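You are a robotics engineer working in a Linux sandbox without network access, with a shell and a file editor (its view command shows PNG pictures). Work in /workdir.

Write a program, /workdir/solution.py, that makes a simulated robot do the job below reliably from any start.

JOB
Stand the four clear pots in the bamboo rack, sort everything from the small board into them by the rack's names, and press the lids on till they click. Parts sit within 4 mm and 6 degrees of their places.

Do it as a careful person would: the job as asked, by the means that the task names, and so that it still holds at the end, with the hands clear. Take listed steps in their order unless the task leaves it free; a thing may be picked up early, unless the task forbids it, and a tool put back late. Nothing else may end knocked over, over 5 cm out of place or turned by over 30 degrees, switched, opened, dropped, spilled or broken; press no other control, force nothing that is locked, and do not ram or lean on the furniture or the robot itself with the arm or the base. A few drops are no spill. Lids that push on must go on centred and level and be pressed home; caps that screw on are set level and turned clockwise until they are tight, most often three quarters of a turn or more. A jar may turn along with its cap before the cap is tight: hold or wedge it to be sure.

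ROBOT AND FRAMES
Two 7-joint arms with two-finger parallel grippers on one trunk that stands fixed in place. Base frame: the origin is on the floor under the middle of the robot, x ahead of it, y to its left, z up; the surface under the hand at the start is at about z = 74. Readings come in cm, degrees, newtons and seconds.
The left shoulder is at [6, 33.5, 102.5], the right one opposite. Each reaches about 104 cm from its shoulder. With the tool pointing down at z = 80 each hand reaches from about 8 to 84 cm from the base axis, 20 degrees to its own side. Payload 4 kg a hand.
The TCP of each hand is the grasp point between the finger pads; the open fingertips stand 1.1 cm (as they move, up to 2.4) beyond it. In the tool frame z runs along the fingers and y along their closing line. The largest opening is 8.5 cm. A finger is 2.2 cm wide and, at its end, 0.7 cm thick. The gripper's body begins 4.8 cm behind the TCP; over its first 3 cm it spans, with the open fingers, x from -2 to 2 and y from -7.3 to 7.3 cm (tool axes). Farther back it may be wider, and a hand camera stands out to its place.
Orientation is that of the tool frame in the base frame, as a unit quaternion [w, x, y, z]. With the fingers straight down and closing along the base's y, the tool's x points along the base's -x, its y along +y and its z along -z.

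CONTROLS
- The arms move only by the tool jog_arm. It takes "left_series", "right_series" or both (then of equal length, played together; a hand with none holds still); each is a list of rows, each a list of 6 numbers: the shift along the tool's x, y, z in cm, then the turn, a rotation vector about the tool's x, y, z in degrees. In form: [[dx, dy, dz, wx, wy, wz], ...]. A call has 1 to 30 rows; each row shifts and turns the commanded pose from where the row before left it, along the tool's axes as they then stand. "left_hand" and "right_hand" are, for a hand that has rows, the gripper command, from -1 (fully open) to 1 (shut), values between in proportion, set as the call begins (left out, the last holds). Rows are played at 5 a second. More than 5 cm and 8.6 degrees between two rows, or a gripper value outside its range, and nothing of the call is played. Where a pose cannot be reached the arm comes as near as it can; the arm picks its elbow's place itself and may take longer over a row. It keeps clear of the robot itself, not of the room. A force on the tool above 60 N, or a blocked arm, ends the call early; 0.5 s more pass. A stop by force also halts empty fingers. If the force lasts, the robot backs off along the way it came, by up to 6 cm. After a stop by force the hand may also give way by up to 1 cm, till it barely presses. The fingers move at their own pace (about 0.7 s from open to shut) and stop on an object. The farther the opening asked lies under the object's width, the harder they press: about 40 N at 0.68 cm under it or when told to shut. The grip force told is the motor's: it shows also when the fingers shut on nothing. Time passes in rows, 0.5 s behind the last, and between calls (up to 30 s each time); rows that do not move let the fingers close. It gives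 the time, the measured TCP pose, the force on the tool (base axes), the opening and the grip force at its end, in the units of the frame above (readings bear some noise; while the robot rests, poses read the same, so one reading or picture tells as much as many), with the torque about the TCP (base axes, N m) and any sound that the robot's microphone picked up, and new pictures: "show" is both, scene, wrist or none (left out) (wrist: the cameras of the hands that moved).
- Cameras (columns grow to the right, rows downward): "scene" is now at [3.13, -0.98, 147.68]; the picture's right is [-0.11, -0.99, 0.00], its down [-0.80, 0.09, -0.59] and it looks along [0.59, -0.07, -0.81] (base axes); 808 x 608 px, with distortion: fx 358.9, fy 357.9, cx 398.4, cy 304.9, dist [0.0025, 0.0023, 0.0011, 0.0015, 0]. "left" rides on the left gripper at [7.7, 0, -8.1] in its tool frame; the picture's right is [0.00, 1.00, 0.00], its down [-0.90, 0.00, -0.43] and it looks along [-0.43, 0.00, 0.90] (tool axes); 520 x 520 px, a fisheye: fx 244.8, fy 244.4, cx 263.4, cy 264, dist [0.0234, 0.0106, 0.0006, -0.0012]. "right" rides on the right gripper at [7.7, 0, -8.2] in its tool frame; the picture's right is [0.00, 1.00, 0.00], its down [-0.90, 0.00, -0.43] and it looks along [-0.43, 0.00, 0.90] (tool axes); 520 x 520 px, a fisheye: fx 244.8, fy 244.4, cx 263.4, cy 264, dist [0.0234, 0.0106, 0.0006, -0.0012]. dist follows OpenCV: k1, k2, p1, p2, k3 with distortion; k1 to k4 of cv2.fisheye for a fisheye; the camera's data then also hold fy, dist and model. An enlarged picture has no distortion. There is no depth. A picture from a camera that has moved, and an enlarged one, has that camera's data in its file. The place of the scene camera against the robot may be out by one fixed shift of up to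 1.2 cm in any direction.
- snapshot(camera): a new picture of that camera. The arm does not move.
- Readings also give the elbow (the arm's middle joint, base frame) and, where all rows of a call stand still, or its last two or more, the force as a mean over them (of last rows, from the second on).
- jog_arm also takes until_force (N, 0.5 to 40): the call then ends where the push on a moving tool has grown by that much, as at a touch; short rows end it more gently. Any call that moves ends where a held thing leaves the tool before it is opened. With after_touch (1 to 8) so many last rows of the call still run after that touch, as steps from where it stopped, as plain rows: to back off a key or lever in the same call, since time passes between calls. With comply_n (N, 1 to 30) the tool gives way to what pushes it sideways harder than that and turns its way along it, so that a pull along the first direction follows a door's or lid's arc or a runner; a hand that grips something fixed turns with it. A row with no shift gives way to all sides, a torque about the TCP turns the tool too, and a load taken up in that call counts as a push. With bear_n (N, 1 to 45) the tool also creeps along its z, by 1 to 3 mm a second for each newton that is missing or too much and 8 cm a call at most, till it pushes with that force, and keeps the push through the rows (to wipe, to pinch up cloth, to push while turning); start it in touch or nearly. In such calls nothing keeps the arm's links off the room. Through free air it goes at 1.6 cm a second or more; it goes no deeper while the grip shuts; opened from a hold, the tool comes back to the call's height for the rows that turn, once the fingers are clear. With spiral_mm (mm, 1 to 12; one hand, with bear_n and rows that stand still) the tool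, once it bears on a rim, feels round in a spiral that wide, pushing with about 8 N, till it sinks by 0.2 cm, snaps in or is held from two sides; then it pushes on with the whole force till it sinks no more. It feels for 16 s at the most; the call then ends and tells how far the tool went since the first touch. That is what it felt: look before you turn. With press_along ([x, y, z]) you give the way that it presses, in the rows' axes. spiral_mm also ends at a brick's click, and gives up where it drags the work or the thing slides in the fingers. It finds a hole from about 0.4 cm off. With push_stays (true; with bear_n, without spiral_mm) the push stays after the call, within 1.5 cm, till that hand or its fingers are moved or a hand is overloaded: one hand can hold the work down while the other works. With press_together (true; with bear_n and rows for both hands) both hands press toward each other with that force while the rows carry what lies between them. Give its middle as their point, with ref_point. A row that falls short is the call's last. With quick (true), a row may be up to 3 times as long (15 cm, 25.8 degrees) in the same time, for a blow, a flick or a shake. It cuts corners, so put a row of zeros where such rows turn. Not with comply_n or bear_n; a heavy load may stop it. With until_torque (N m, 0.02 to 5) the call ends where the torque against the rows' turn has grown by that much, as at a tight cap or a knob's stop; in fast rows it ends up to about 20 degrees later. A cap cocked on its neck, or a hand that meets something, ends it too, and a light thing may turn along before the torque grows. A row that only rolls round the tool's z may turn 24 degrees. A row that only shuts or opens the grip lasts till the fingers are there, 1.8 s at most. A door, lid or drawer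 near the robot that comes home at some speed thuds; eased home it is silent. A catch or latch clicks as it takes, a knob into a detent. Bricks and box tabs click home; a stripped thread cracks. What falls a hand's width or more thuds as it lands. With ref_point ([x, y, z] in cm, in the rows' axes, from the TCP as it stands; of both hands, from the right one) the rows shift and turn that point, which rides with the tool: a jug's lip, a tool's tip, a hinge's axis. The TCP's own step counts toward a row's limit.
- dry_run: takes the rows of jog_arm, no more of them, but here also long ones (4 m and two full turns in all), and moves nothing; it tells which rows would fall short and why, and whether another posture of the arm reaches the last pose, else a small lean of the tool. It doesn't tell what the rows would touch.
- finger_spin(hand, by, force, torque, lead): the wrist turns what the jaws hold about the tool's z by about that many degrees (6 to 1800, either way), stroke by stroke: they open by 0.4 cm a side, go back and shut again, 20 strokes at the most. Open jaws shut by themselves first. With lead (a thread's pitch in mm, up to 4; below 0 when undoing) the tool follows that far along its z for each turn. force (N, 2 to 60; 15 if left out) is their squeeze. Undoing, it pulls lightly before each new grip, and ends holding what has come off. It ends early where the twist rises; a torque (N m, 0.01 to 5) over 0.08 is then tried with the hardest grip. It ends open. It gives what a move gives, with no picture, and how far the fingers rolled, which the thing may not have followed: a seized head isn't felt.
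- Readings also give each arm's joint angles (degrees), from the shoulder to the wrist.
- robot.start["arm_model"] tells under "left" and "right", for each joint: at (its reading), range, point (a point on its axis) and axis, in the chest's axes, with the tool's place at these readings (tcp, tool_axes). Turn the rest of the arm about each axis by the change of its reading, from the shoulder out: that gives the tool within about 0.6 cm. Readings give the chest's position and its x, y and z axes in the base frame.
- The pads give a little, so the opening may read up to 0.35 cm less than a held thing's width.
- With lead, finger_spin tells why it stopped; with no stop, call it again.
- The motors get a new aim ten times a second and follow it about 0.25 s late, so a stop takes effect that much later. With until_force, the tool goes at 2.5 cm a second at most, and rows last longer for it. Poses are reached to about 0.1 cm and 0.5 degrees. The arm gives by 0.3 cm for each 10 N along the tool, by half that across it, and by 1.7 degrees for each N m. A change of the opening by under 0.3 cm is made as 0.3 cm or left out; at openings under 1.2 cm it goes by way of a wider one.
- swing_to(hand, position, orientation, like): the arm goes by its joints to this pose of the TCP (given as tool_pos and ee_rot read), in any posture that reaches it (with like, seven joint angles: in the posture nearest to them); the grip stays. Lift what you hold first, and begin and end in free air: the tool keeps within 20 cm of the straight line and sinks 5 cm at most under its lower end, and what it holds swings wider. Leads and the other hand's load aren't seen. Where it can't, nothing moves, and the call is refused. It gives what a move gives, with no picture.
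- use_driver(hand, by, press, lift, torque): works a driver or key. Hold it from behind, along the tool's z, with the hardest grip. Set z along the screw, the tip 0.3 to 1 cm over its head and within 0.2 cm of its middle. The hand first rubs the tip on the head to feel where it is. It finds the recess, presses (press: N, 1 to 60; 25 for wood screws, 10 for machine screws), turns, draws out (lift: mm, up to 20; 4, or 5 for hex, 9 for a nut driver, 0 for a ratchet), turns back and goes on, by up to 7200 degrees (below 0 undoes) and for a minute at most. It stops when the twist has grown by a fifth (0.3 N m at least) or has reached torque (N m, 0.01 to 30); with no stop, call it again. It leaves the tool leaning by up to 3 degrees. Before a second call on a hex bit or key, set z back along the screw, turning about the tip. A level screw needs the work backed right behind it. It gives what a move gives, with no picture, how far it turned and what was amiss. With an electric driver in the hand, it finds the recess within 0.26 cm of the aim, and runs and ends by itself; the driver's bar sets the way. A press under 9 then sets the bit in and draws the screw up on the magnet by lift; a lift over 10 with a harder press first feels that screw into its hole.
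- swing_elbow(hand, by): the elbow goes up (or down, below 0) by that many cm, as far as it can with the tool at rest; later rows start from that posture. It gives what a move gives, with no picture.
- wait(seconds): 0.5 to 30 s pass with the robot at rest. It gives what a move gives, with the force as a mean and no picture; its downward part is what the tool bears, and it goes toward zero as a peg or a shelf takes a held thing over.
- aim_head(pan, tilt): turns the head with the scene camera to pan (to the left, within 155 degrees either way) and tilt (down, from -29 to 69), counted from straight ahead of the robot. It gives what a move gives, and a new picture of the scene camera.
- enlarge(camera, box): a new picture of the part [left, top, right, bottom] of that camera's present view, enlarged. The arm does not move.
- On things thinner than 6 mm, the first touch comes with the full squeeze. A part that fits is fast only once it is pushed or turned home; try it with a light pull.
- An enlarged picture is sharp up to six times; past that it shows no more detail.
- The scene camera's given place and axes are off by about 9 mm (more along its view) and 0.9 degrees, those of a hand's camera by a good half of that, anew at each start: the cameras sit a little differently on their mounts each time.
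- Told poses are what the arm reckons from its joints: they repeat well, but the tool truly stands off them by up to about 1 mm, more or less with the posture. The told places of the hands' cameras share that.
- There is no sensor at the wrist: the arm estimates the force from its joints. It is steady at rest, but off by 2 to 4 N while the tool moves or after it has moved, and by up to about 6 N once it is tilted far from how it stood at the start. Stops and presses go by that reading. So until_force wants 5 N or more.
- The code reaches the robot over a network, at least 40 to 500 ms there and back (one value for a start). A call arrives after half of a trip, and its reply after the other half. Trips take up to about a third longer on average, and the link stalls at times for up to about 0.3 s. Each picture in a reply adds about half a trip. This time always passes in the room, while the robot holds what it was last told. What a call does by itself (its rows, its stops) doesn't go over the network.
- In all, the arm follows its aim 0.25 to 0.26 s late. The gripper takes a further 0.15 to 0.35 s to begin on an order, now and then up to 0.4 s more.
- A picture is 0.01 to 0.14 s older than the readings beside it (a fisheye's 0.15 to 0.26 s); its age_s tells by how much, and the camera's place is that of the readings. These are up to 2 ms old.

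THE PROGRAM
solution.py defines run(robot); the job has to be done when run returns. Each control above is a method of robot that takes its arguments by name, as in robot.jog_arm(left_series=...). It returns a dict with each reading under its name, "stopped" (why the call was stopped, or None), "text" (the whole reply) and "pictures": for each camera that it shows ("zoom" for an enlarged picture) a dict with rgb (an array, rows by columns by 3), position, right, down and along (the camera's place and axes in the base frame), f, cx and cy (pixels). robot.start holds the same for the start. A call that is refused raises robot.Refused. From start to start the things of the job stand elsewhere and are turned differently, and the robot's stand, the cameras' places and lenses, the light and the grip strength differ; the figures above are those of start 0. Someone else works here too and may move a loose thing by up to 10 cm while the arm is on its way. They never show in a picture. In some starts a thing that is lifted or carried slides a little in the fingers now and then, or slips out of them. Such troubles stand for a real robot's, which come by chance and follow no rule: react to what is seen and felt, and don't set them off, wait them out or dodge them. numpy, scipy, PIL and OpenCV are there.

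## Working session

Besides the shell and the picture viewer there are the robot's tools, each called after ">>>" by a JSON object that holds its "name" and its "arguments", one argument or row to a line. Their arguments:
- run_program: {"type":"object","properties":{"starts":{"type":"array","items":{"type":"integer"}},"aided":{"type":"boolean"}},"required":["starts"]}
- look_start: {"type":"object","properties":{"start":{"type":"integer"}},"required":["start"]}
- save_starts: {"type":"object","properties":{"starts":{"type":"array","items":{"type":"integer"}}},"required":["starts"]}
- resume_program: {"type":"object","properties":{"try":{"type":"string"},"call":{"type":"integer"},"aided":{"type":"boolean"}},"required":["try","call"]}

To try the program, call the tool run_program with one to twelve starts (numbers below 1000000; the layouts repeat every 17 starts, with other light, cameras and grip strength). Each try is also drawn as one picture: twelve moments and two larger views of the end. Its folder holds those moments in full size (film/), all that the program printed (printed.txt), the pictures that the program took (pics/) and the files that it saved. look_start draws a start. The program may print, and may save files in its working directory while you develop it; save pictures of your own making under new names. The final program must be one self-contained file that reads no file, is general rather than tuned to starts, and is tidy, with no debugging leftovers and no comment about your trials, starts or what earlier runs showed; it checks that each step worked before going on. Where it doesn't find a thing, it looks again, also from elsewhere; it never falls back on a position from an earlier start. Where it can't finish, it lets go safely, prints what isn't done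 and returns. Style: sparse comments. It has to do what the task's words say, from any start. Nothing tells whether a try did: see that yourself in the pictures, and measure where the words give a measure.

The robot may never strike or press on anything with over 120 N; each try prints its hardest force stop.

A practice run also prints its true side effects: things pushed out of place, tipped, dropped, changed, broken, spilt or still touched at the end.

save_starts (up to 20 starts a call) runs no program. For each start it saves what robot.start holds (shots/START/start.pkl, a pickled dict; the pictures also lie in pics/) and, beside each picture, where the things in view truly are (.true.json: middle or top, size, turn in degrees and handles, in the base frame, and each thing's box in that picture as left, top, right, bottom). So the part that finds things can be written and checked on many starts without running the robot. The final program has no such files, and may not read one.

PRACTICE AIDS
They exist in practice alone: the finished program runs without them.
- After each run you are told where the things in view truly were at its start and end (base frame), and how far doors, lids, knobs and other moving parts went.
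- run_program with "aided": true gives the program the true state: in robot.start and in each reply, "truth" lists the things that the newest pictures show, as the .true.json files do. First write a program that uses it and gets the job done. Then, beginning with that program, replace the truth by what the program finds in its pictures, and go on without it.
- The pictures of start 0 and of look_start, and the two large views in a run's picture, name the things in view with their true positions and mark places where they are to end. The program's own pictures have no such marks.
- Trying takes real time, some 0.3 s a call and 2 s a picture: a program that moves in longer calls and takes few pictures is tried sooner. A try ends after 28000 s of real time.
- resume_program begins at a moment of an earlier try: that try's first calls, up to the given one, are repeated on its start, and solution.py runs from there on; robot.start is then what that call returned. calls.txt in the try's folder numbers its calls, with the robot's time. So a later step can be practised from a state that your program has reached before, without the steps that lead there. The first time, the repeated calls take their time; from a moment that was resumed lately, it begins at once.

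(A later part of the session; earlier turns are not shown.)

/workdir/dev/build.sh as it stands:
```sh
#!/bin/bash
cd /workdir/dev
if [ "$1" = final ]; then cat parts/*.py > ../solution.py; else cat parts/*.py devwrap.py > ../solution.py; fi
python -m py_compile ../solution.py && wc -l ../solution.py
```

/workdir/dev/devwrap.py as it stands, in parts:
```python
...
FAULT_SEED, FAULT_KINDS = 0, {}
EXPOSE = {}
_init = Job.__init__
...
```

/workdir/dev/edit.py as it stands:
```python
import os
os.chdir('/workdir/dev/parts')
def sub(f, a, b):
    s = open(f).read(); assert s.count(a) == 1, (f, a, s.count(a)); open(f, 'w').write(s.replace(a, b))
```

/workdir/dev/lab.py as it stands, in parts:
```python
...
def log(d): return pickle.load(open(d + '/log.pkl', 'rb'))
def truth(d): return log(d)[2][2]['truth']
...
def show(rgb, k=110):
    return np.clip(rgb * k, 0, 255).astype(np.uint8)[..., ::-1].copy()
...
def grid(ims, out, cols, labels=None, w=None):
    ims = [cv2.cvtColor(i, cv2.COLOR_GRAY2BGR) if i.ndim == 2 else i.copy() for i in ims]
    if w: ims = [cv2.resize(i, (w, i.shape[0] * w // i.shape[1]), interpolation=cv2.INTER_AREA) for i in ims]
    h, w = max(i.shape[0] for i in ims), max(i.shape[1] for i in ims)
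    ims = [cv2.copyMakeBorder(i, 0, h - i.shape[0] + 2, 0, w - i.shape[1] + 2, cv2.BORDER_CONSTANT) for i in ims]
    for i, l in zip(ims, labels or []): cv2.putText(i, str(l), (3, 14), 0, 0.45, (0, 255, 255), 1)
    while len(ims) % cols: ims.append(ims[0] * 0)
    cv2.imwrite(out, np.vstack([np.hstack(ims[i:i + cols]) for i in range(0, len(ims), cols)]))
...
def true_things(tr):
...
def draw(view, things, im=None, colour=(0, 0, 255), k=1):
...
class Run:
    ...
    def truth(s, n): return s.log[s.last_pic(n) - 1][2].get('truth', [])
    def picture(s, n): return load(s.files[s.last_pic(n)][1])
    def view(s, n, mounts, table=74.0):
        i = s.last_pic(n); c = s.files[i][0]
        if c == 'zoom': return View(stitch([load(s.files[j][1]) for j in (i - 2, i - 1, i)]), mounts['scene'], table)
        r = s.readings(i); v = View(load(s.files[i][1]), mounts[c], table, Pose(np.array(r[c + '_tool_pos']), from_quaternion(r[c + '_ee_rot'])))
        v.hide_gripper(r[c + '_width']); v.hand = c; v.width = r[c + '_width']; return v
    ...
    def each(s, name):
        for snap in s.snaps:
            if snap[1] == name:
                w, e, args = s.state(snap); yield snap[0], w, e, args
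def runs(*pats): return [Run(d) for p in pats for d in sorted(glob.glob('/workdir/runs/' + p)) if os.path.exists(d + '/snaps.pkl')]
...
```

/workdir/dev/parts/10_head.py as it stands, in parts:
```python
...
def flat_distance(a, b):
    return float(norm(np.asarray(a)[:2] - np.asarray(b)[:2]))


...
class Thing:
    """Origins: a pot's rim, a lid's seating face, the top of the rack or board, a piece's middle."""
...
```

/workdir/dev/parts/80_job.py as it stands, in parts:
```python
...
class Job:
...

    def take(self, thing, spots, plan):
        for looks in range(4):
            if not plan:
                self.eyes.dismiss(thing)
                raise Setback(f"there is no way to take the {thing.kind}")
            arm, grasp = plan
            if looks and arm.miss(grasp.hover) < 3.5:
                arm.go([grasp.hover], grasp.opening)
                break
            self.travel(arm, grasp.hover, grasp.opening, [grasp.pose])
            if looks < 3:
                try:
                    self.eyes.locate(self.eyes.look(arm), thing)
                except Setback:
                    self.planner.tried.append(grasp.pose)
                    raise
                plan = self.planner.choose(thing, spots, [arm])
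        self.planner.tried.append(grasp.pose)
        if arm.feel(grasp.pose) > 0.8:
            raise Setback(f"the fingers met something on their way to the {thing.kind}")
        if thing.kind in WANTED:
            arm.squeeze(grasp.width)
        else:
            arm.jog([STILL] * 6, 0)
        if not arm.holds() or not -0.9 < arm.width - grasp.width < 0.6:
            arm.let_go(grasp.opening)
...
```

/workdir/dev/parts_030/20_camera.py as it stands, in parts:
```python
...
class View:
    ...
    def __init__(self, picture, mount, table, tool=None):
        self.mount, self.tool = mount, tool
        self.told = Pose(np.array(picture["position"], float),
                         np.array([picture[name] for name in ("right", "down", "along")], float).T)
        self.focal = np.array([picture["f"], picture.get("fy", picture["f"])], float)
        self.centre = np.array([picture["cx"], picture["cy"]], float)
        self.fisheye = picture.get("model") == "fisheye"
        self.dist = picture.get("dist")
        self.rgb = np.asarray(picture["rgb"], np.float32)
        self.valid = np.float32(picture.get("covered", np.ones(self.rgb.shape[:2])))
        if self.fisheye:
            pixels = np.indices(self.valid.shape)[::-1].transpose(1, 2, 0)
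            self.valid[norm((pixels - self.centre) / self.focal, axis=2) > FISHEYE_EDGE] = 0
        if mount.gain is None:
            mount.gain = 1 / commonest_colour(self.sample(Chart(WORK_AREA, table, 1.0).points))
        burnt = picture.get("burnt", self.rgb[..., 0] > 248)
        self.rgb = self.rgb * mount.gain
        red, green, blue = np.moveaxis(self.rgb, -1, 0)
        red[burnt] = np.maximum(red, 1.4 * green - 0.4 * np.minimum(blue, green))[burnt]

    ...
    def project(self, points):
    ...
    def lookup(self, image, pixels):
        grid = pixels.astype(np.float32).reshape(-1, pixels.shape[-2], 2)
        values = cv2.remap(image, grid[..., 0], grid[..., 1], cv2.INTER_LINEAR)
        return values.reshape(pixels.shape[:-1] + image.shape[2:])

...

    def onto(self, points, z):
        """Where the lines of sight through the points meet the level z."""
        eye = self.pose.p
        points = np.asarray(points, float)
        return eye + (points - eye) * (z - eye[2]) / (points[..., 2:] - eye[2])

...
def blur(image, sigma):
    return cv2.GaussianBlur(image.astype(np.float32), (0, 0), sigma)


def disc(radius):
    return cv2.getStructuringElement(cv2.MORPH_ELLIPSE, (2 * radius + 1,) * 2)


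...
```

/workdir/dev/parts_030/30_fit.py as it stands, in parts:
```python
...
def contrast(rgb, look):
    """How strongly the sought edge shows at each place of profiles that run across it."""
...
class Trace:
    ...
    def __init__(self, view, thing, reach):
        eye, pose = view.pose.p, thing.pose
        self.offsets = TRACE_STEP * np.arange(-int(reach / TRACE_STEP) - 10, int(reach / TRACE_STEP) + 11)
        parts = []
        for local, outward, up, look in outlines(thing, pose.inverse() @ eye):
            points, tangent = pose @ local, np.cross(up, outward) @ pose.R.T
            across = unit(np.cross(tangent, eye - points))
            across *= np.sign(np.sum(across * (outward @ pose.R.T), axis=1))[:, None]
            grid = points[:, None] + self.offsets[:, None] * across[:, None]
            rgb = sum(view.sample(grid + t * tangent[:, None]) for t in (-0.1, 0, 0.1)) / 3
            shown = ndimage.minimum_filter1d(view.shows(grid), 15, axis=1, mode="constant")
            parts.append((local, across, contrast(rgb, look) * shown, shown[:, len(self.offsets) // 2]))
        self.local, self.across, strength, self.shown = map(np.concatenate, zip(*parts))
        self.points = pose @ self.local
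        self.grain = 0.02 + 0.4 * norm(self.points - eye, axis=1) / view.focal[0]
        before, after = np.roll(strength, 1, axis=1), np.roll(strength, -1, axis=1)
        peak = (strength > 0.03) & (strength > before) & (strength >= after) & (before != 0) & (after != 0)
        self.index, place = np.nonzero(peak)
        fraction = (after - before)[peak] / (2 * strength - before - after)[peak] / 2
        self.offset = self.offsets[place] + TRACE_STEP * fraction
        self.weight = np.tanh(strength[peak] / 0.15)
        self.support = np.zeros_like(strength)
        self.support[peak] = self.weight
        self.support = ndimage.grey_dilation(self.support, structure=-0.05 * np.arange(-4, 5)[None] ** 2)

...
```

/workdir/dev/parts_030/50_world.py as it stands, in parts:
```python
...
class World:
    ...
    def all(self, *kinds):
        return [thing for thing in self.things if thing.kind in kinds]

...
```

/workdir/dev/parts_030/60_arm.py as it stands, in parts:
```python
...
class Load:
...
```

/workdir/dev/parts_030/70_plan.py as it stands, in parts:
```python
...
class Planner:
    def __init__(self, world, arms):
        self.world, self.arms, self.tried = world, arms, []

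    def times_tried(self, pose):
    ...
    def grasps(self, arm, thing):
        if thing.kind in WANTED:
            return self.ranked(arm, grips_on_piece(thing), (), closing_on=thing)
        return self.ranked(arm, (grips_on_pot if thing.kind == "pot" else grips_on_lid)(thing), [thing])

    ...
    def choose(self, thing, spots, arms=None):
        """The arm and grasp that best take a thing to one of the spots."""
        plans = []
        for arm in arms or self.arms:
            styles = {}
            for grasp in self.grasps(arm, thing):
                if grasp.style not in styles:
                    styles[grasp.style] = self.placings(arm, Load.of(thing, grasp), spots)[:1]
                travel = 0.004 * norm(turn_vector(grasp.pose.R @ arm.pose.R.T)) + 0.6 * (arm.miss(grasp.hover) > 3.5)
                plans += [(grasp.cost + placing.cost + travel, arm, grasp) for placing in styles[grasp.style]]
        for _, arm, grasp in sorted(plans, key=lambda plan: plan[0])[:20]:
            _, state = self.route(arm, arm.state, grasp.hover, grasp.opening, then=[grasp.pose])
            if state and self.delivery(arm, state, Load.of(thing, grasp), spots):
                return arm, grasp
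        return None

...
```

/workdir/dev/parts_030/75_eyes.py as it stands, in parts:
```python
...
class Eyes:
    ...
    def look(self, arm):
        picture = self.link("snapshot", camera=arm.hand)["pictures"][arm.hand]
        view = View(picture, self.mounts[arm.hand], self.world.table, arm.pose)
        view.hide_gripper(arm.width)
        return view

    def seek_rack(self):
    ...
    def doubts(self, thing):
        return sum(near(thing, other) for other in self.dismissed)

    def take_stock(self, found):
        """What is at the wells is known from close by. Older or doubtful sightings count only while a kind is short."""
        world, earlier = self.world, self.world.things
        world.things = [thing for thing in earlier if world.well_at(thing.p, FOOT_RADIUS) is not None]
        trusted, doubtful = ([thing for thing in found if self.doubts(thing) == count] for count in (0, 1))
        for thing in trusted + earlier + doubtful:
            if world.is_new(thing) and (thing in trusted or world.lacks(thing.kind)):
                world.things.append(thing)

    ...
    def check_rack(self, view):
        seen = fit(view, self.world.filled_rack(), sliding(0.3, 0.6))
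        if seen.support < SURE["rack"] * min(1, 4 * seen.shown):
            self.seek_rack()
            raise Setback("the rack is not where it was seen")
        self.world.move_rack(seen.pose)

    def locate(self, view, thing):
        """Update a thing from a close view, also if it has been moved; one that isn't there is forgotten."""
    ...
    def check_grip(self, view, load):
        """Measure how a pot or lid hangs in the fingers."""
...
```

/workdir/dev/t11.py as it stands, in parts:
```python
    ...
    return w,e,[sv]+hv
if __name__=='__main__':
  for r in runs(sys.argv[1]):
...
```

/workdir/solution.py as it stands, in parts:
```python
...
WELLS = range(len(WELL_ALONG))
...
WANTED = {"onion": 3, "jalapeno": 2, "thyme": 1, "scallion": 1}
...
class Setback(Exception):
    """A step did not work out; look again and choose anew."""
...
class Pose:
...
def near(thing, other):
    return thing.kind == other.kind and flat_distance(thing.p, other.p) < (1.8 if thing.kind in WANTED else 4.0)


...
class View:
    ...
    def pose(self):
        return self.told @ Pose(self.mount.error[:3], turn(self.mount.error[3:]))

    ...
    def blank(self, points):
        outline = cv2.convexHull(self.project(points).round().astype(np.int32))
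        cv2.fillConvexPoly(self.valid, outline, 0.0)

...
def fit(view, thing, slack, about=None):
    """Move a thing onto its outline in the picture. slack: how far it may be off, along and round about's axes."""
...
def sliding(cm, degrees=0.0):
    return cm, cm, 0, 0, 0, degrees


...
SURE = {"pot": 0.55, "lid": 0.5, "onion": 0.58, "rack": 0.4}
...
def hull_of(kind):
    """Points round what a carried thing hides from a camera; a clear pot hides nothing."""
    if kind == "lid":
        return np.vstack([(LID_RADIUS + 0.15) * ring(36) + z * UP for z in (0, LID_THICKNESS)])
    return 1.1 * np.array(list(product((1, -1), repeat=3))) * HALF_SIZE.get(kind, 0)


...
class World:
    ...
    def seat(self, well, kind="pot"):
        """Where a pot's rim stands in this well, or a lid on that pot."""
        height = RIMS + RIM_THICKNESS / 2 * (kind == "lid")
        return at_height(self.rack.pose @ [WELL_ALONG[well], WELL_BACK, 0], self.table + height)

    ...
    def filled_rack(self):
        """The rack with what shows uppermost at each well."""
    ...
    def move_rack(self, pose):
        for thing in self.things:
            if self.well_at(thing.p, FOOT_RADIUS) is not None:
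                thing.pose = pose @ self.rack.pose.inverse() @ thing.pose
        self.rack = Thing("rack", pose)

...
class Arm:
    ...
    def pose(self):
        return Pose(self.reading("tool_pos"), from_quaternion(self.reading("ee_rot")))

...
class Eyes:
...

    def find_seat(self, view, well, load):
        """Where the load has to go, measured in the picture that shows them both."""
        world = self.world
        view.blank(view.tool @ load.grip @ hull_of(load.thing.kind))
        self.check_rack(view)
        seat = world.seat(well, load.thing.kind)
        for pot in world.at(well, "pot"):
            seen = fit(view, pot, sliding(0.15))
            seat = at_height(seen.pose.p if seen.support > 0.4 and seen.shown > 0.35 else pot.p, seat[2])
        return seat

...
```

```bash
cd /workdir/dev; ./build.sh final; md5sum ../solution.py; python - <<'EOF'
from lab import *
r=Run('043_start201'); last=None
for i,(n,k,x) in enumerate(r.log[:135]):
    if x and x.get('pictures') and n in('aim_head','snapshot'):
        p=sorted([tuple(t['centre'][:2]) for t in x.get('truth',[]) if t['name']=='prep pot'],key=lambda c:-c[1])
        if p!=last: print(i+1,n,k.get('camera',''),p)
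        last=p
for i in range(91,97):
    n,k,x=r.log[i]; print(i+1,n,len(k.get('right_series',[])),x['right_tool_pos'],x['stopped'])
EOF
```

```text
1767 ../solution.py
3074e6ba12c410e971fb3602f906bbb4  ../solution.py
5 aim_head  [(48.5, 6.0), (47.3, -6.2), (48.5, -18.2), (47.6, -32.7)]
33 snapshot left [(45.5, 6.5), (47.3, -6.2), (48.5, -18.2), (47.6, -32.7)]
97 snapshot right [(45.5, 6.5), (46.5, -4.8), (62.8, -6.0), (48.4, -13.5)]
99 snapshot right [(45.5, 6.5), (46.5, -4.8), (63.2, -6.1), (48.4, -13.5)]
104 snapshot right [(45.5, 6.5), (46.5, -4.8), (63.2, -6.0), (48.4, -13.5)]
92 jog_arm 16 [43.83, -34.93, 78.84] None
93 jog_arm 6 [43.94, -34.89, 79.1] None
94 jog_arm 3 [43.78, -34.89, 83.63] None
95 jog_arm 2 [43.98, -34.89, 83.8] None
96 jog_arm 13 [58.78, -6.86, 83.84] NoneTraceback (most recent call last):
  File "<stdin>", line 9, in <module>
KeyError: 'right_tool_pos'
```

```bash
cd /workdir/dev; cp -r parts parts_033; python - <<'EOF'
from edit import *
sub('75_eyes.py', '''        trusted, doubtful = ([thing for thing in found if self.doubts(thing) == count] for count in (0, 1))
''', '''        trusted = [thing for thing in found if not self.doubts(thing)]
        doubtful = [thing for thing in found if self.doubts(thing) < 2 or thing.kind not in WANTED]
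''')
sub('70_plan.py', '''        self.world, self.arms, self.tried = world, arms, []
''', '''        self.world, self.arms = world, arms
        self.tried, self.unseen = [], {arm: [] for arm in arms}
''')
sub('70_plan.py', '''            styles = {}
            for grasp in self.grasps(arm, thing):
''', '''            styles, blind = {}, 3 * sum(near(thing, other) for other in self.unseen[arm])
            for grasp in self.grasps(arm, thing):
''')
sub('70_plan.py', '''(grasp.cost + placing.cost + travel, arm, grasp)''', '''(grasp.cost + placing.cost + travel + blind, arm, grasp)''')
sub('80_job.py', '''            if looks < 3:
                try:
                    self.eyes.locate(self.eyes.look(arm), thing)
                except Setback:
                    self.planner.tried.append(grasp.pose)
                    raise
                plan = self.planner.choose(thing, spots, [arm])
''', '''            if looks < 3:
                self.look_closely(arm, thing, grasp)
                plan = self.planner.choose(thing, spots, [arm])
''')
sub('80_job.py', '''    def take(self, thing, spots, plan):
''', '''    def look_closely(self, arm, thing, grasp):
        """What the head keeps seeing in one place counts as there, also where glare blinds the hand cameras."""
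        try:
            self.eyes.locate(self.eyes.look(arm), thing)
        except Setback:
            if self.eyes.doubts(thing) < 3:
                self.planner.tried.append(grasp.pose)
                self.planner.unseen[arm].append(thing)
                raise
            self.world.things.append(thing)

    def take(self, thing, spots, plan):
''')
EOF
./build.sh; sed -i 's/^EXPOSE = {}/EXPOSE = {"left": 2.4, "right": 2.4}/' ../solution.py; awk 'length>120' parts/*.py
```

```text
1882 ../solution.py
```

>>> {"name": "run_program", "arguments": {
  "starts": [201,205,206],
  "aided": true
}}

```text
start 201: the program ran to its end; ended at 1232 s after 712 calls; force stops 0; side effects: none; picture: runs/045_start201/film.png
truly, at the start (base frame, cm): bamboo prep rack middle [62.1, -11.3, 75.0], turned -88.0 degrees; prep pot middle [48.5, 6.0, 76.7], turned -90.0 degrees; prep pot middle [47.3, -6.2, 76.7], turned -82.0 degrees; prep pot middle [48.5, -18.2, 76.7], turned -90.0 degrees; prep pot middle [47.6, -32.7, 76.7], turned -85.0 degrees; small peeled onion middle [73.8, 4.4, 75.6], turned -141.0 degrees; small peeled onion middle [49.2, 37.2, 75.6], turned -9.0 degrees; small peeled onion middle [75.2, 12.1, 75.6], turned 19.0 degrees; small jalapeno middle [63.8, 26.0, 76.4], turned 80.0 degrees; small jalapeno middle [62.8, 17.5, 76.4], turned 42.0 degrees; thyme bunch middle [62.9, 37.3, 74.9], turned 23.0 degrees; scallion bunch middle [47.0, 15.9, 76.4], turned -159.0 degrees; prep pot lid middle [52.7, -47.3, 75.6], turned -174.0 degrees; prep pot lid middle [67.2, -44.9, 75.6], turned 66.0 degrees; prep pot lid middle [86.8, -38.3, 75.6], turned 116.0 degrees; prep pot lid middle [82.0, 24.7, 75.6], turned -141.0 degrees
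truly, at the end (base frame, cm): bamboo prep rack middle [62.2, -11.3, 75.0], turned -88.0 degrees; prep pot middle [48.0, 6.0, 76.7], turned -14.0 degrees; prep pot middle [63.2, -6.1, 77.3], turned 149.0 degrees; prep pot middle [63.5, -16.4, 77.3], turned -53.0 degrees; prep pot middle [48.1, -9.9, 76.7], turned -161.0 degrees; small peeled onion middle [73.8, 4.4, 75.6], turned -141.0 degrees; small peeled onion middle [49.2, 37.2, 75.6], turned -9.0 degrees; small peeled onion middle [75.2, 12.1, 75.6], turned 19.0 degrees; small jalapeno middle [61.8, -6.4, 75.7], turned 80.0 degrees; small jalapeno middle [65.0, -6.6, 76.1], turned 39.0 degrees; thyme bunch middle [63.9, -16.6, 75.9], turned 88.0 degrees; scallion bunch middle [47.0, 15.9, 76.4], turned -159.0 degrees; prep pot lid middle [52.7, -47.3, 75.6], turned -174.0 degrees; prep pot lid middle [63.5, -16.4, 81.1], turned -2.0 degrees; prep pot lid middle [63.2, -6.1, 81.1], turned 153.0 degrees; prep pot lid middle [82.0, 24.7, 75.6], turned -141.0 degrees
truly, parts that move: white pizza box right lid wing turns from 90 (shut) to 0 (open) degrees: 0 at the start, 0 to 0 on the way, 0 at the end; white pizza box lid flap turns from 90 (shut) to 0 (open) degrees: 0 at the start, 0 to 0 on the way, 0 at the end; white pizza box lid turns from 90 (shut) to 0 (open) degrees: 0 at the start, 0 to 0 on the way, 0 at the end
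e out in the fingers.
Setback: the pot cannot be made out in the fingers.
Setback: the pot cannot be made out in the fingers.
Setback: the pot has to be tried afresh.
Setback: the rack is not where it was seen.
Setback: the rack is not where it was seen.
Setback: the rack is not where it was seen.
Setback: the pot has to be tried afresh.
Setback: the pot is not where it was seen.
Setback: the pot is not where it was seen.
Setback: the rack is not where it was seen.
Setback: the rack is not where it was seen.
Setback: the rack is not where it was seen.
Setback: the pot has to be tried afresh.
Setback: the rack is not where it was seen.
Setback: the pot has to be tried afresh.
Setback: the pot is not where it was seen.
Setback: the pot is not where it was seen.
Setback: the pot is not where it was seen.
Setback: the rack is not where it was seen.
Setback: the rack is not where it was seen.
Setback: the rack is not where it was seen.
Setback: the pot has to be tried afresh.
Setback: the pot is not where it was seen.
Setback: the rack is not where it was seen.
Setback: the rack is not where it was seen.
Setback: the rack is not where it was seen.
Setback: the pot has to be tried afresh.
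Setback: the rack is not where it was seen.
Setback: the rack is not where it was seen.
Setback: the rack is not where it was seen.
Setback: the pot has to be tried afresh.
Setback: the rack is not where it was seen.
Setback: the rack is not where it was seen.
Setback: the rack is not where it was seen.
Setback: the lid has to be tried afresh.
Setback: the rack is not where it was seen.
Setback: the rack is not where it was seen.
Setback: the rack is not where it was seen.
Setback: the rack is not where it was seen.
Setback: the rack is not where it was seen.
Setback: the lid has to be tried afresh.
Setback: the rack is not where it was seen.
Setback: the rack is not where it was seen.
Setback: the rack is not where it was seen.
Setback: the lid has to be tried afresh.
Setback: the rack is not where it was seen.
Setback: the rack is not where it was seen.
Setback: the rack is not where it was seen.
Setback: the lid has to be tried afresh.
Setback: the rack is not where it was seen.
Setback: the rack is not where it was seen.
Setback: the rack is not where it was seen.
Setback: the lid has to be tried afresh.
Not done: the pot for onion, the pot for scallion, sorting the onion, sorting the scallion, the lid for onion, the lid for scallion.
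calls 712 t=1231.0 real 1506s cpu 237s

start 205: the program ran to its end; ended at 1019 s after 507 calls; force stops 0; side effects: none; picture: runs/045_start205/film.png
truly, at the start (base frame, cm): bamboo prep rack middle [65.5, -5.8, 75.0], turned -90.0 degrees; prep pot middle [50.8, 9.6, 76.7], turned -91.0 degrees; prep pot middle [50.8, -2.2, 76.7], turned -94.0 degrees; prep pot middle [48.7, -14.0, 76.7], turned -89.0 degrees; prep pot middle [47.0, -26.3, 76.7], turned -96.0 degrees; small peeled onion middle [63.7, 43.2, 75.6], turned 97.0 degrees; small peeled onion middle [68.1, 28.3, 75.6], turned 58.0 degrees; small peeled onion middle [75.3, 20.8, 75.6], turned -78.0 degrees; small jalapeno middle [54.6, 42.9, 75.0], turned -39.0 degrees; small jalapeno middle [55.4, 23.4, 76.4], turned 37.0 degrees; thyme bunch middle [68.0, 36.3, 74.9], turned 23.0 degrees; scallion bunch middle [48.7, 23.5, 76.4], turned -128.0 degrees; prep pot lid middle [48.2, -39.7, 75.6], turned -117.0 degrees; prep pot lid middle [63.1, -40.3, 75.6], turned -97.0 degrees; prep pot lid middle [85.9, -38.1, 75.6], turned 98.0 degrees; prep pot lid middle [88.5, 30.1, 75.6], turned 171.0 degrees
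truly, at the end (base frame, cm): bamboo prep rack middle [65.5, -5.7, 75.0], turned -90.0 degrees; prep pot middle [48.0, 10.0, 76.7], turned -67.0 degrees; prep pot middle [66.8, -0.5, 77.3], turned -113.0 degrees; prep pot middle [66.6, -10.7, 77.3], turned -43.0 degrees; prep pot middle [66.7, -21.1, 77.3], turned -117.0 degrees; small peeled onion middle [63.7, 43.2, 75.6], turned 97.0 degrees; small peeled onion middle [68.1, 28.3, 75.6], turned 58.0 degrees; small peeled onion middle [75.3, 20.8, 75.6], turned -78.0 degrees; small jalapeno middle [65.5, -1.4, 76.1], turned -85.0 degrees; small jalapeno middle [68.1, -0.4, 76.0], turned 65.0 degrees; thyme bunch middle [66.7, -10.7, 75.9], turned 91.0 degrees; scallion bunch middle [48.1, 23.2, 76.4], turned -127.0 degrees; prep pot lid middle [66.6, -10.7, 81.1], turned -17.0 degrees; prep pot lid middle [63.1, -40.3, 75.6], turned -97.0 degrees; prep pot lid middle [66.8, -0.5, 81.1], turned 88.0 degrees; prep pot lid middle [88.5, 30.1, 75.6], turned 171.0 degrees
truly, parts that move: white pizza box lid flap turns from 90 (shut) to 0 (open) degrees: 0 at the start, 0 to 0 on the way, 0 at the end; white pizza box right lid wing turns from 90 (shut) to 0 (open) degrees: 0 at the start, 0 to 0 on the way, 0 at the end
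Setback: the pot is not where it was seen.
Setback: the pot is not where it was seen.
Setback: the pot is not where it was seen.
Setback: the pot cannot be made out in the fingers.
Setback: the pot cannot be made out in the fingers.
Setback: the pot cannot be made out in the fingers.
Setback: the pot has to be tried afresh.
Setback: the rack is not where it was seen.
Setback: the rack is not where it was seen.
Setback: the rack is not where it was seen.
Setback: the pot has to be tried afresh.
Setback: the rack is not where it was seen.
Setback: the rack is not where it was seen.
Setback: the rack is not where it was seen.
Setback: the pot has to be tried afresh.
Setback: the pot is not where it was seen.
Setback: the pot is not where it was seen.
Setback: the scallion is not where it was seen.
Setback: the scallion is not where it was seen.
Setback: no further scallion is in sight.
Setback: no further scallion is in sight.
Setback: no further scallion is in sight.
Setback: no further scallion is in sight.
Setback: the rack is not where it was seen.
Setback: the rack is not where it was seen.
Setback: the rack is not where it was seen.
Setback: the lid has to be tried afresh.
Not done: the pot for onion, sorting the onion, sorting the scallion, the lid for onion, the lid for scallion.
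calls 507 t=1017.9 real 1168s cpu 234s

start 206: the program ran to its end; ended at 1055 s after 464 calls; force stops 0; side effects: none; picture: runs/045_start206/film.png
truly, at the start (base frame, cm): bamboo prep rack middle [58.1, -19.0, 75.0], turned -90.0 degrees; prep pot middle [43.9, 0.1, 76.7], turned -179.0 degrees; prep pot middle [43.7, -11.5, 76.7], turned -81.0 degrees; prep pot middle [42.6, -23.8, 76.7], turned -88.0 degrees; prep pot middle [42.9, -37.5, 76.7], turned -67.0 degrees; small peeled onion middle [38.9, 30.8, 75.6], turned 152.0 degrees; small peeled onion middle [78.5, 12.5, 75.6], turned 165.0 degrees; small peeled onion middle [73.0, 10.1, 75.6], turned -20.0 degrees; small jalapeno middle [70.0, 3.1, 75.0], turned 95.0 degrees; small jalapeno middle [37.8, 22.6, 75.1], turned -139.0 degrees; thyme bunch middle [52.8, 33.6, 75.1], turned 85.0 degrees; scallion bunch middle [41.4, 13.0, 76.4], turned -82.0 degrees; prep pot lid middle [38.3, -50.9, 75.6], turned 98.0 degrees; prep pot lid middle [56.5, -49.2, 75.6], turned -168.0 degrees; prep pot lid middle [76.8, -46.6, 75.6], turned 27.0 degrees; prep pot lid middle [76.7, 24.7, 75.6], turned 67.0 degrees
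truly, at the end (base frame, cm): bamboo prep rack middle [58.1, -19.1, 75.0], turned -90.0 degrees; prep pot middle [59.2, -4.0, 77.3], turned 158.0 degrees; prep pot middle [59.3, -14.0, 77.3], turned -68.0 degrees; prep pot middle [59.3, -24.0, 77.3], turned -83.0 degrees; prep pot middle [59.4, -34.3, 77.3], turned -116.0 degrees; small peeled onion middle [56.9, -3.2, 76.7], turned -101.0 degrees; small peeled onion middle [58.8, -6.2, 76.6], turned 14.0 degrees; small jalapeno middle [58.8, -15.5, 75.8], turned 132.0 degrees; small jalapeno middle [59.8, -13.2, 76.1], turned -53.0 degrees; thyme bunch middle [60.2, -23.8, 75.9], turned 96.0 degrees; scallion bunch middle [59.6, -34.2, 76.0], turned -163.0 degrees; prep pot lid middle [59.4, -34.3, 81.1], turned 118.0 degrees; prep pot lid middle [59.3, -24.0, 81.1], turned 162.0 degrees; prep pot lid middle [59.3, -14.0, 81.1], turned 108.0 degrees; prep pot lid middle [59.2, -4.0, 81.1], turned 67.0 degrees; white pizza box lid middle [54.6, 48.2, 74.2], turned to 0.0 degrees (shut 90.0, open 0.0)
truly, parts that move: white pizza box lid turns from 90 (shut) to 0 (open) degrees: 0 at the start, 0 to 0 on the way, 0 at the end; white pizza box right lid wing turns from 90 (shut) to 0 (open) degrees: 0 at the start, 0 to 0 on the way, 0 at the end
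Setback: the pot is not where it was seen.
Setback: the pot is not where it was seen.
Setback: the pot cannot be made out in the fingers.
Setback: the pot cannot be made out in the fingers.
Setback: the pot cannot be made out in the fingers.
Setback: the pot has to be tried afresh.
Setback: the pot is not where it was seen.
Setback: the pot is not where it was seen.
Setback: the pot is not where it was seen.
Setback: the rack is not where it was seen.
Setback: the rack is not where it was seen.
Setback: the rack is not where it was seen.
Setback: the pot has to be tried afresh.
Setback: the pot cannot be made out in the fingers.
Setback: the pot cannot be made out in the fingers.
Setback: the rack is not where it was seen.
Setback: the onion does not show in its pot.
Setback: the onion has to be tried afresh.
Setback: the rack is not where it was seen.
Setback: the rack is not where it was seen.
Setback: the scallion does not show in its pot.
Setback: the scallion has to be tried afresh.
Setback: the rack is not where it was seen.
Setback: the rack is not where it was seen.
Setback: the rack is not where it was seen.
Setback: the lid has to be tried afresh.
Setback: the rack is not where it was seen.
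The pots stand in the rack, filled and closed.
calls 464 t=1052.7 real 1262s cpu 229s
```

```bash
cd /workdir/dev; ./build.sh final >/dev/null; cp final_033.py ../solution.py; grep learn_cam ../runs/045*/notes.txt | cut -c1-330; cat > t48.py <<'EOF'
from lab import *
import lab
_load=lab.load
def load(path):
    p=_load(path)
    if p.get('model')=='fisheye': p['rgb']=np.clip(p['rgb'].astype(np.float32)*2.4,0,255).astype(np.uint8)
    return p
lab.load=load
if __name__=='__main__':
  ims=[];L=[]
  for r in runs('045*'):
    out=[]
    for n,w,e,a in r.each('find_seat'):
        v=r.view(n,e.mounts,w.table); kind,p,R=a[1]
        v.blank(v.tool@Pose(p,R)@hull_of(kind))
        s=fit(v,w.filled_rack(),sliding(0.3,0.6))
        out.append(f'{n}{v.hand[0]}:{s.support:.2f}/{s.shown:.2f}/{norm(s.pose.p-w.rack.p):.2f}')
        if s.support<0.4 and len(out)%7==0 and len(ims)<6:
            ims.append(draw(v,[replace(w.filled_rack(),pose=s.pose)],show(v.rgb,220))); L.append(f'{r.name} {out[-1]}')
    print(r.name,' '.join(out))
  grid(ims,'m0.png',3,L,w=460)
EOF
python t48.py
```

```text
../runs/045_start201/notes.txt:[26] learn_cameras () ->  {'scene': array([-0.08,  1.11, -0.3 ,  0.68,  0.08,  0.39]), 'left': array([-0.01,  0.24, -0.45,  0.06, -0.07, -0.27]), 'right': array([ 0.05, -0.08, -0.24, -0.43, -0.26,  0.07])}
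../runs/045_start205/notes.txt:[27] learn_cameras () ->  {'scene': array([-0.34,  1.39, -0.82,  0.  , -0.26,  0.15]), 'left': array([ 0.39,  0.03,  0.73, -0.19, -0.46,  0.16]), 'right': array([ 0.24, -0.34,  0.38,  0.61, -0.29, -0.87])}
../runs/045_start206/notes.txt:[26] learn_cameras () ->  {'scene': array([ 0.74,  0.21, -0.72, -0.23,  0.53,  0.8 ]), 'left': array([ 0.22, -0.05, -0.24,  0.55, -0.23,  0.02]), 'right': array([-0.6 , -0.38, -0.08, -0.16,  0.05,  0.25])}
045s201 137l:0.21/0.58/0.17 144l:0.23/0.64/0.18 151l:0.23/0.60/0.16 193r:0.36/0.48/0.12 200r:0.37/0.47/0.07 207r:0.22/0.47/0.05 234r:0.42/0.76/0.06 236r:0.47/0.79/0.02 270l:0.49/0.38/0.09 272l:0.48/0.38/0.06 305l:0.14/0.18/0.14 312l:0.18/0.17/0.08 319l:0.18/0.21/0.19 355r:0.32/0.50/0.10 362r:0.35/0.56/0.09 369r:0.35/0.56/0.10 393r:0.35/0.50/0.07 400r:0.22/0.58/0.10 407r:0.38/0.58/0.08 435l:0.61/0.58/0.11 448l:0.46/0.67/0.14 462l:0.64/0.37/0.04 480r:0.20/0.22/0.08 487r:0.20/0.22/0.09 494r:0.21/0.22/0.06 518r:0.38/0.32/0.07 525r:0.36/0.34/0.08 532r:0.45/0.32/0.08 548r:0.32/0.47/0.04 555r:0.35/0.48/0.07 562r:0.36/0.47/0.08 586r:0.39/0.47/0.10 593r:0.33/0.47/0.08 600r:0.33/0.48/0.08 624r:0.34/0.46/0.06 631r:0.40/0.47/0.06 638r:0.38/0.47/0.07 662r:0.34/0.47/0.07 669r:0.34/0.47/0.08 676r:0.37/0.47/0.06 700r:0.45/0.51/0.13
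045s205 94r:0.28/0.19/0.05 101r:0.28/0.20/0.04 108r:0.24/0.19/0.03 132r:0.21/0.19/0.08 139r:0.27/0.21/0.01 146r:0.22/0.20/0.02 170r:0.43/0.52/0.02 193l:0.70/0.37/0.09 195l:0.65/0.38/0.02 219r:0.58/0.47/0.09 237l:0.55/0.64/0.08 250l:0.57/0.68/0.02 264l:0.61/0.48/0.06 439r:0.25/0.22/0.08 446r:0.28/0.22/0.05 453r:0.25/0.22/0.09 477r:0.47/0.29/0.07 479r:0.50/0.28/0.04 494r:0.55/0.65/0.11
045s206 84l:0.41/0.54/0.02 107l:0.56/0.56/0.03 140r:0.33/0.52/0.10 147r:0.37/0.51/0.10 154r:0.36/0.51/0.09 178l:0.51/0.30/0.11 186l:0.53/0.33/0.01 201r:0.40/0.48/0.12 208r:0.45/0.50/0.18 226l:0.51/0.47/0.09 248l:0.56/0.55/0.02 261l:0.49/0.52/0.12 275l:0.47/0.66/0.03 290r:0.36/0.55/0.06 297r:0.36/0.54/0.11 304r:0.43/0.55/0.12 318l:0.53/0.39/0.11 332r:0.55/0.48/0.16 358l:0.49/0.48/0.04 374r:0.26/0.29/0.19 381r:0.29/0.28/0.16 388r:0.22/0.29/0.22 412r:0.38/0.44/0.05 419r:0.45/0.42/0.07 421r:0.49/0.45/0.01 436r:0.43/0.42/0.03 452r:0.48/0.42/0.08
```

View /workdir/dev/m0.png

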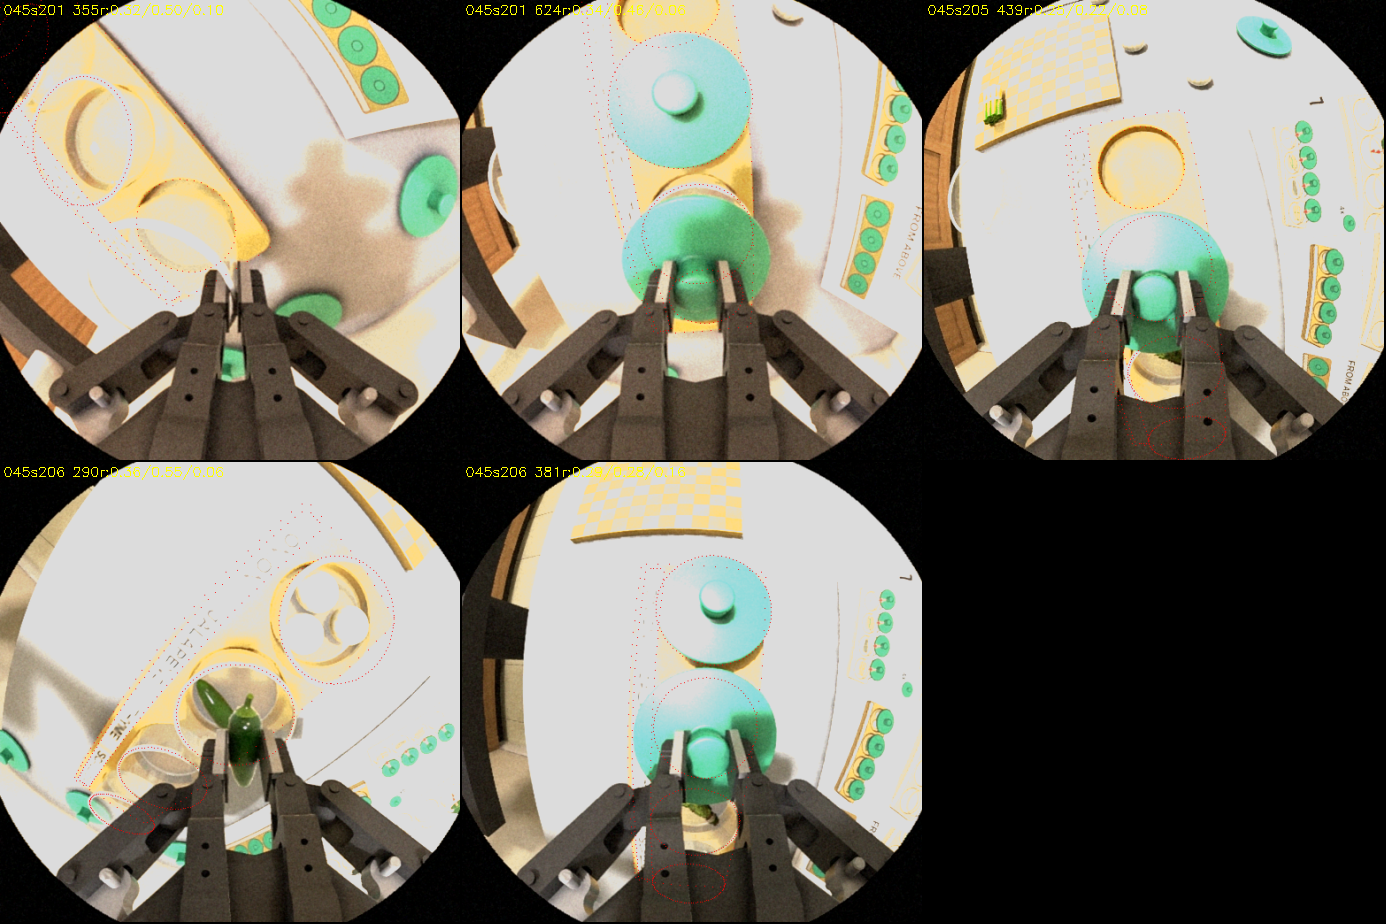

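```bash
cd /workdir/dev; python - <<'EOF'
from edit import *
sub('20_camera.py', '''        burnt = picture.get("burnt", self.rgb[..., 0] > 248)
''', '''        self.glare = cv2.erode(np.float32(blur(self.rgb, 0.7).min(axis=2) > 245), disc(2))
        burnt = picture.get("burnt", self.rgb[..., 0] > 248)
''')
sub('20_camera.py', '''    def onto(self, points, z):
''', '''    def washes_out(self, points):
        return self.lookup(self.glare, self.project(points))[0] > 0.99

    def onto(self, points, z):
'''.replace('[0] >',' >'))
sub('30_fit.py', '''            parts.append((local, across, contrast(rgb, look) * shown, shown[:, len(self.offsets) // 2]))
''', '''            telling = shown[:, len(self.offsets) // 2] & ~view.washes_out(points)
            parts.append((local, across, contrast(rgb, look) * shown, telling))
''')
EOF
python t48.py; cat > t49.py <<'EOF'
from t48 import *
for r in runs('045*'):
    out=[]
    for n,w,e,a in r.each('check_grip'):
        v=r.view(n,e.mounts,w.table); kind,p,R=a[0]
        ld=Load(Thing(kind,Pose(p)),Pose(p,R),1)
        try: e.check_grip(v,ld); t=min((t for t in true_things(r.truth(n)) if t.kind==kind),key=lambda t:flat_distance(t.p,(v.tool@ld.grip).p)); out.append(f'{flat_distance(t.p,(v.tool@ld.grip).p):.2f}')
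        except Setback: out.append('X')
    print(r.name,'grip',' '.join(out)); out=[]
    for n,w,e,a in r.each('locate'):
        v=r.view(n,e.mounts,w.table); kind,p,R=a[0]
        th=min(w.all(kind),key=lambda t:norm(t.p-p))
        try: e.locate(v,th); t=min((t for t in true_things(r.truth(n)) if t.kind==kind),key=lambda t:flat_distance(t.p,th.p)); out.append(f'{kind[:2]}{flat_distance(t.p,th.p):.2f}')
        except Setback: out.append(kind[:2]+'X')
    print(r.name,'locate',' '.join(out))
EOF
python t49.py
```

```text
045s201 137l:0.26/0.45/0.17 144l:0.25/0.59/0.18 151l:0.26/0.53/0.16 193r:0.42/0.41/0.12 200r:0.42/0.41/0.07 207r:0.34/0.31/0.05 234r:0.48/0.65/0.06 236r:0.52/0.72/0.02 270l:0.50/0.37/0.09 272l:0.48/0.38/0.06 305l:0.14/0.18/0.14 312l:0.18/0.17/0.08 319l:0.18/0.21/0.19 355r:0.41/0.39/0.10 362r:0.44/0.45/0.09 369r:0.44/0.45/0.10 393r:0.42/0.42/0.07 400r:0.35/0.37/0.10 407r:0.44/0.50/0.08 435l:0.62/0.56/0.11 448l:0.48/0.64/0.14 462l:0.64/0.37/0.04 480r:0.20/0.14/0.08 487r:0.20/0.13/0.09 494r:0.21/0.14/0.06 518r:0.47/0.26/0.07 525r:0.43/0.29/0.08 532r:0.48/0.30/0.08 548r:0.40/0.38/0.04 555r:0.40/0.42/0.07 562r:0.41/0.42/0.08 586r:0.41/0.44/0.10 593r:0.37/0.41/0.08 600r:0.39/0.41/0.08 624r:0.39/0.40/0.06 631r:0.42/0.45/0.06 638r:0.43/0.41/0.07 662r:0.41/0.39/0.07 669r:0.40/0.40/0.08 676r:0.42/0.42/0.06 700r:0.49/0.47/0.13
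045s205 94r:0.28/0.18/0.05 101r:0.28/0.19/0.04 108r:0.24/0.18/0.03 132r:0.21/0.17/0.08 139r:0.27/0.20/0.01 146r:0.22/0.17/0.02 170r:0.44/0.51/0.02 193l:0.70/0.37/0.09 195l:0.65/0.38/0.02 219r:0.59/0.46/0.09 237l:0.58/0.61/0.08 250l:0.59/0.65/0.02 264l:0.65/0.45/0.06 439r:0.25/0.20/0.08 446r:0.28/0.21/0.05 453r:0.25/0.19/0.09 477r:0.55/0.25/0.07 479r:0.55/0.24/0.04 494r:0.55/0.65/0.11
045s206 84l:0.49/0.45/0.02 107l:0.58/0.54/0.03 140r:0.47/0.36/0.10 147r:0.48/0.40/0.10 154r:0.47/0.39/0.09 178l:0.51/0.30/0.11 186l:0.53/0.33/0.01 201r:0.44/0.44/0.12 208r:0.49/0.46/0.18 226l:0.65/0.37/0.09 248l:0.62/0.50/0.02 261l:0.56/0.45/0.12 275l:0.49/0.63/0.03 290r:0.54/0.37/0.06 297r:0.54/0.36/0.11 304r:0.55/0.43/0.12 318l:0.54/0.39/0.11 332r:0.61/0.43/0.16 358l:0.55/0.42/0.04 374r:0.30/0.19/0.19 381r:0.33/0.22/0.16 388r:0.26/0.16/0.22 412r:0.50/0.34/0.05 419r:0.52/0.37/0.07 421r:0.54/0.41/0.01 436r:0.49/0.36/0.03 452r:0.53/0.38/0.08
045s201 grip 0.15 0.11 0.18 0.14 0.12 0.15 0.19 0.26 0.16 0.21 0.21 0.10 0.09 0.09 0.07 0.04 0.02 0.10 0.13 0.40 0.17 0.00 0.16 0.11 0.18 0.11 0.09 0.03 0.11 0.10 0.09 0.14 0.15 0.15 0.13 0.10 0.09 0.10 0.08 0.09 0.12 0.14 0.08 0.09 0.10 0.12 0.20
045s201 locate poX poX poX poX poX poX poX poX poX poX po0.01 po0.24 po0.14 poX poX po0.15 po0.04 poX poX ja0.42 ja0.33 th0.42 li0.11 li0.10 li0.04 li0.06 li0.07 li0.13 li0.08 li0.13 li0.02
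045s205 grip 0.13 0.09 0.14 0.14 0.13 0.12 0.19 0.13 0.17 0.08 0.08 0.10 0.13 0.07 0.14 0.15 0.17 0.18 0.20
045s205 locate poX poX poX poX poX poX po0.06 po0.08 po0.14 po0.15 po0.11 po0.03 po0.04 po0.08 ja0.27 ja0.38 th0.16 scX scX li0.15 li0.08 li0.17 li0.10 li0.06
045s206 grip 0.11 0.12 0.04 0.07 0.09 0.10 0.09 0.05 0.34 0.26 0.09 0.25 0.11 0.17 0.22 0.11 0.04 0.16 0.13 0.23 0.22 0.17 0.18
045s206 locate po0.22 poX po0.13 poX po0.14 po0.21 po0.18 po0.19 po0.16 poX po0.19 poX po0.08 po0.09 po0.10 on0.06 on0.07 on0.05 ja0.29 ja0.11 th0.33 sc0.43 li0.18 li0.07 li0.05 li0.10 li0.09 li0.09 li0.14 li0.01 li0.11
```

```bash
cd /workdir/dev; python - <<'EOF'
from edit import *
sub('75_eyes.py', '''        seen = fit(view, self.world.filled_rack(), sliding(0.3, 0.6))
        if seen.support < SURE["rack"] * min(1, 4 * seen.shown):
            self.seek_rack()
            raise Setback("the rack is not where it was seen")
        self.world.move_rack(seen.pose)
''', '''        """Update the rack from a close view, or with the head's camera where that view is unclear."""
        world = self.world
        seen, seats = fit(view, world.filled_rack(), sliding(0.3, 0.6)), [world.seat(well) for well in WELLS]
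        if seen.support >= SURE["rack"] * min(1, 4 * seen.shown):
            return world.move_rack(seen.pose)
        self.seek_rack()
        if any(flat_distance(seat, world.seat(well)) > 0.4 for well, seat in enumerate(seats)):
            raise Setback("the rack is not where it was seen")
''')
EOF
./build.sh; sed -i 's/^EXPOSE = {}/EXPOSE = {"left": 2.4, "right": 2.4}/' ../solution.py; awk 'length>120' parts/*.py
```

```text
1890 ../solution.py
```

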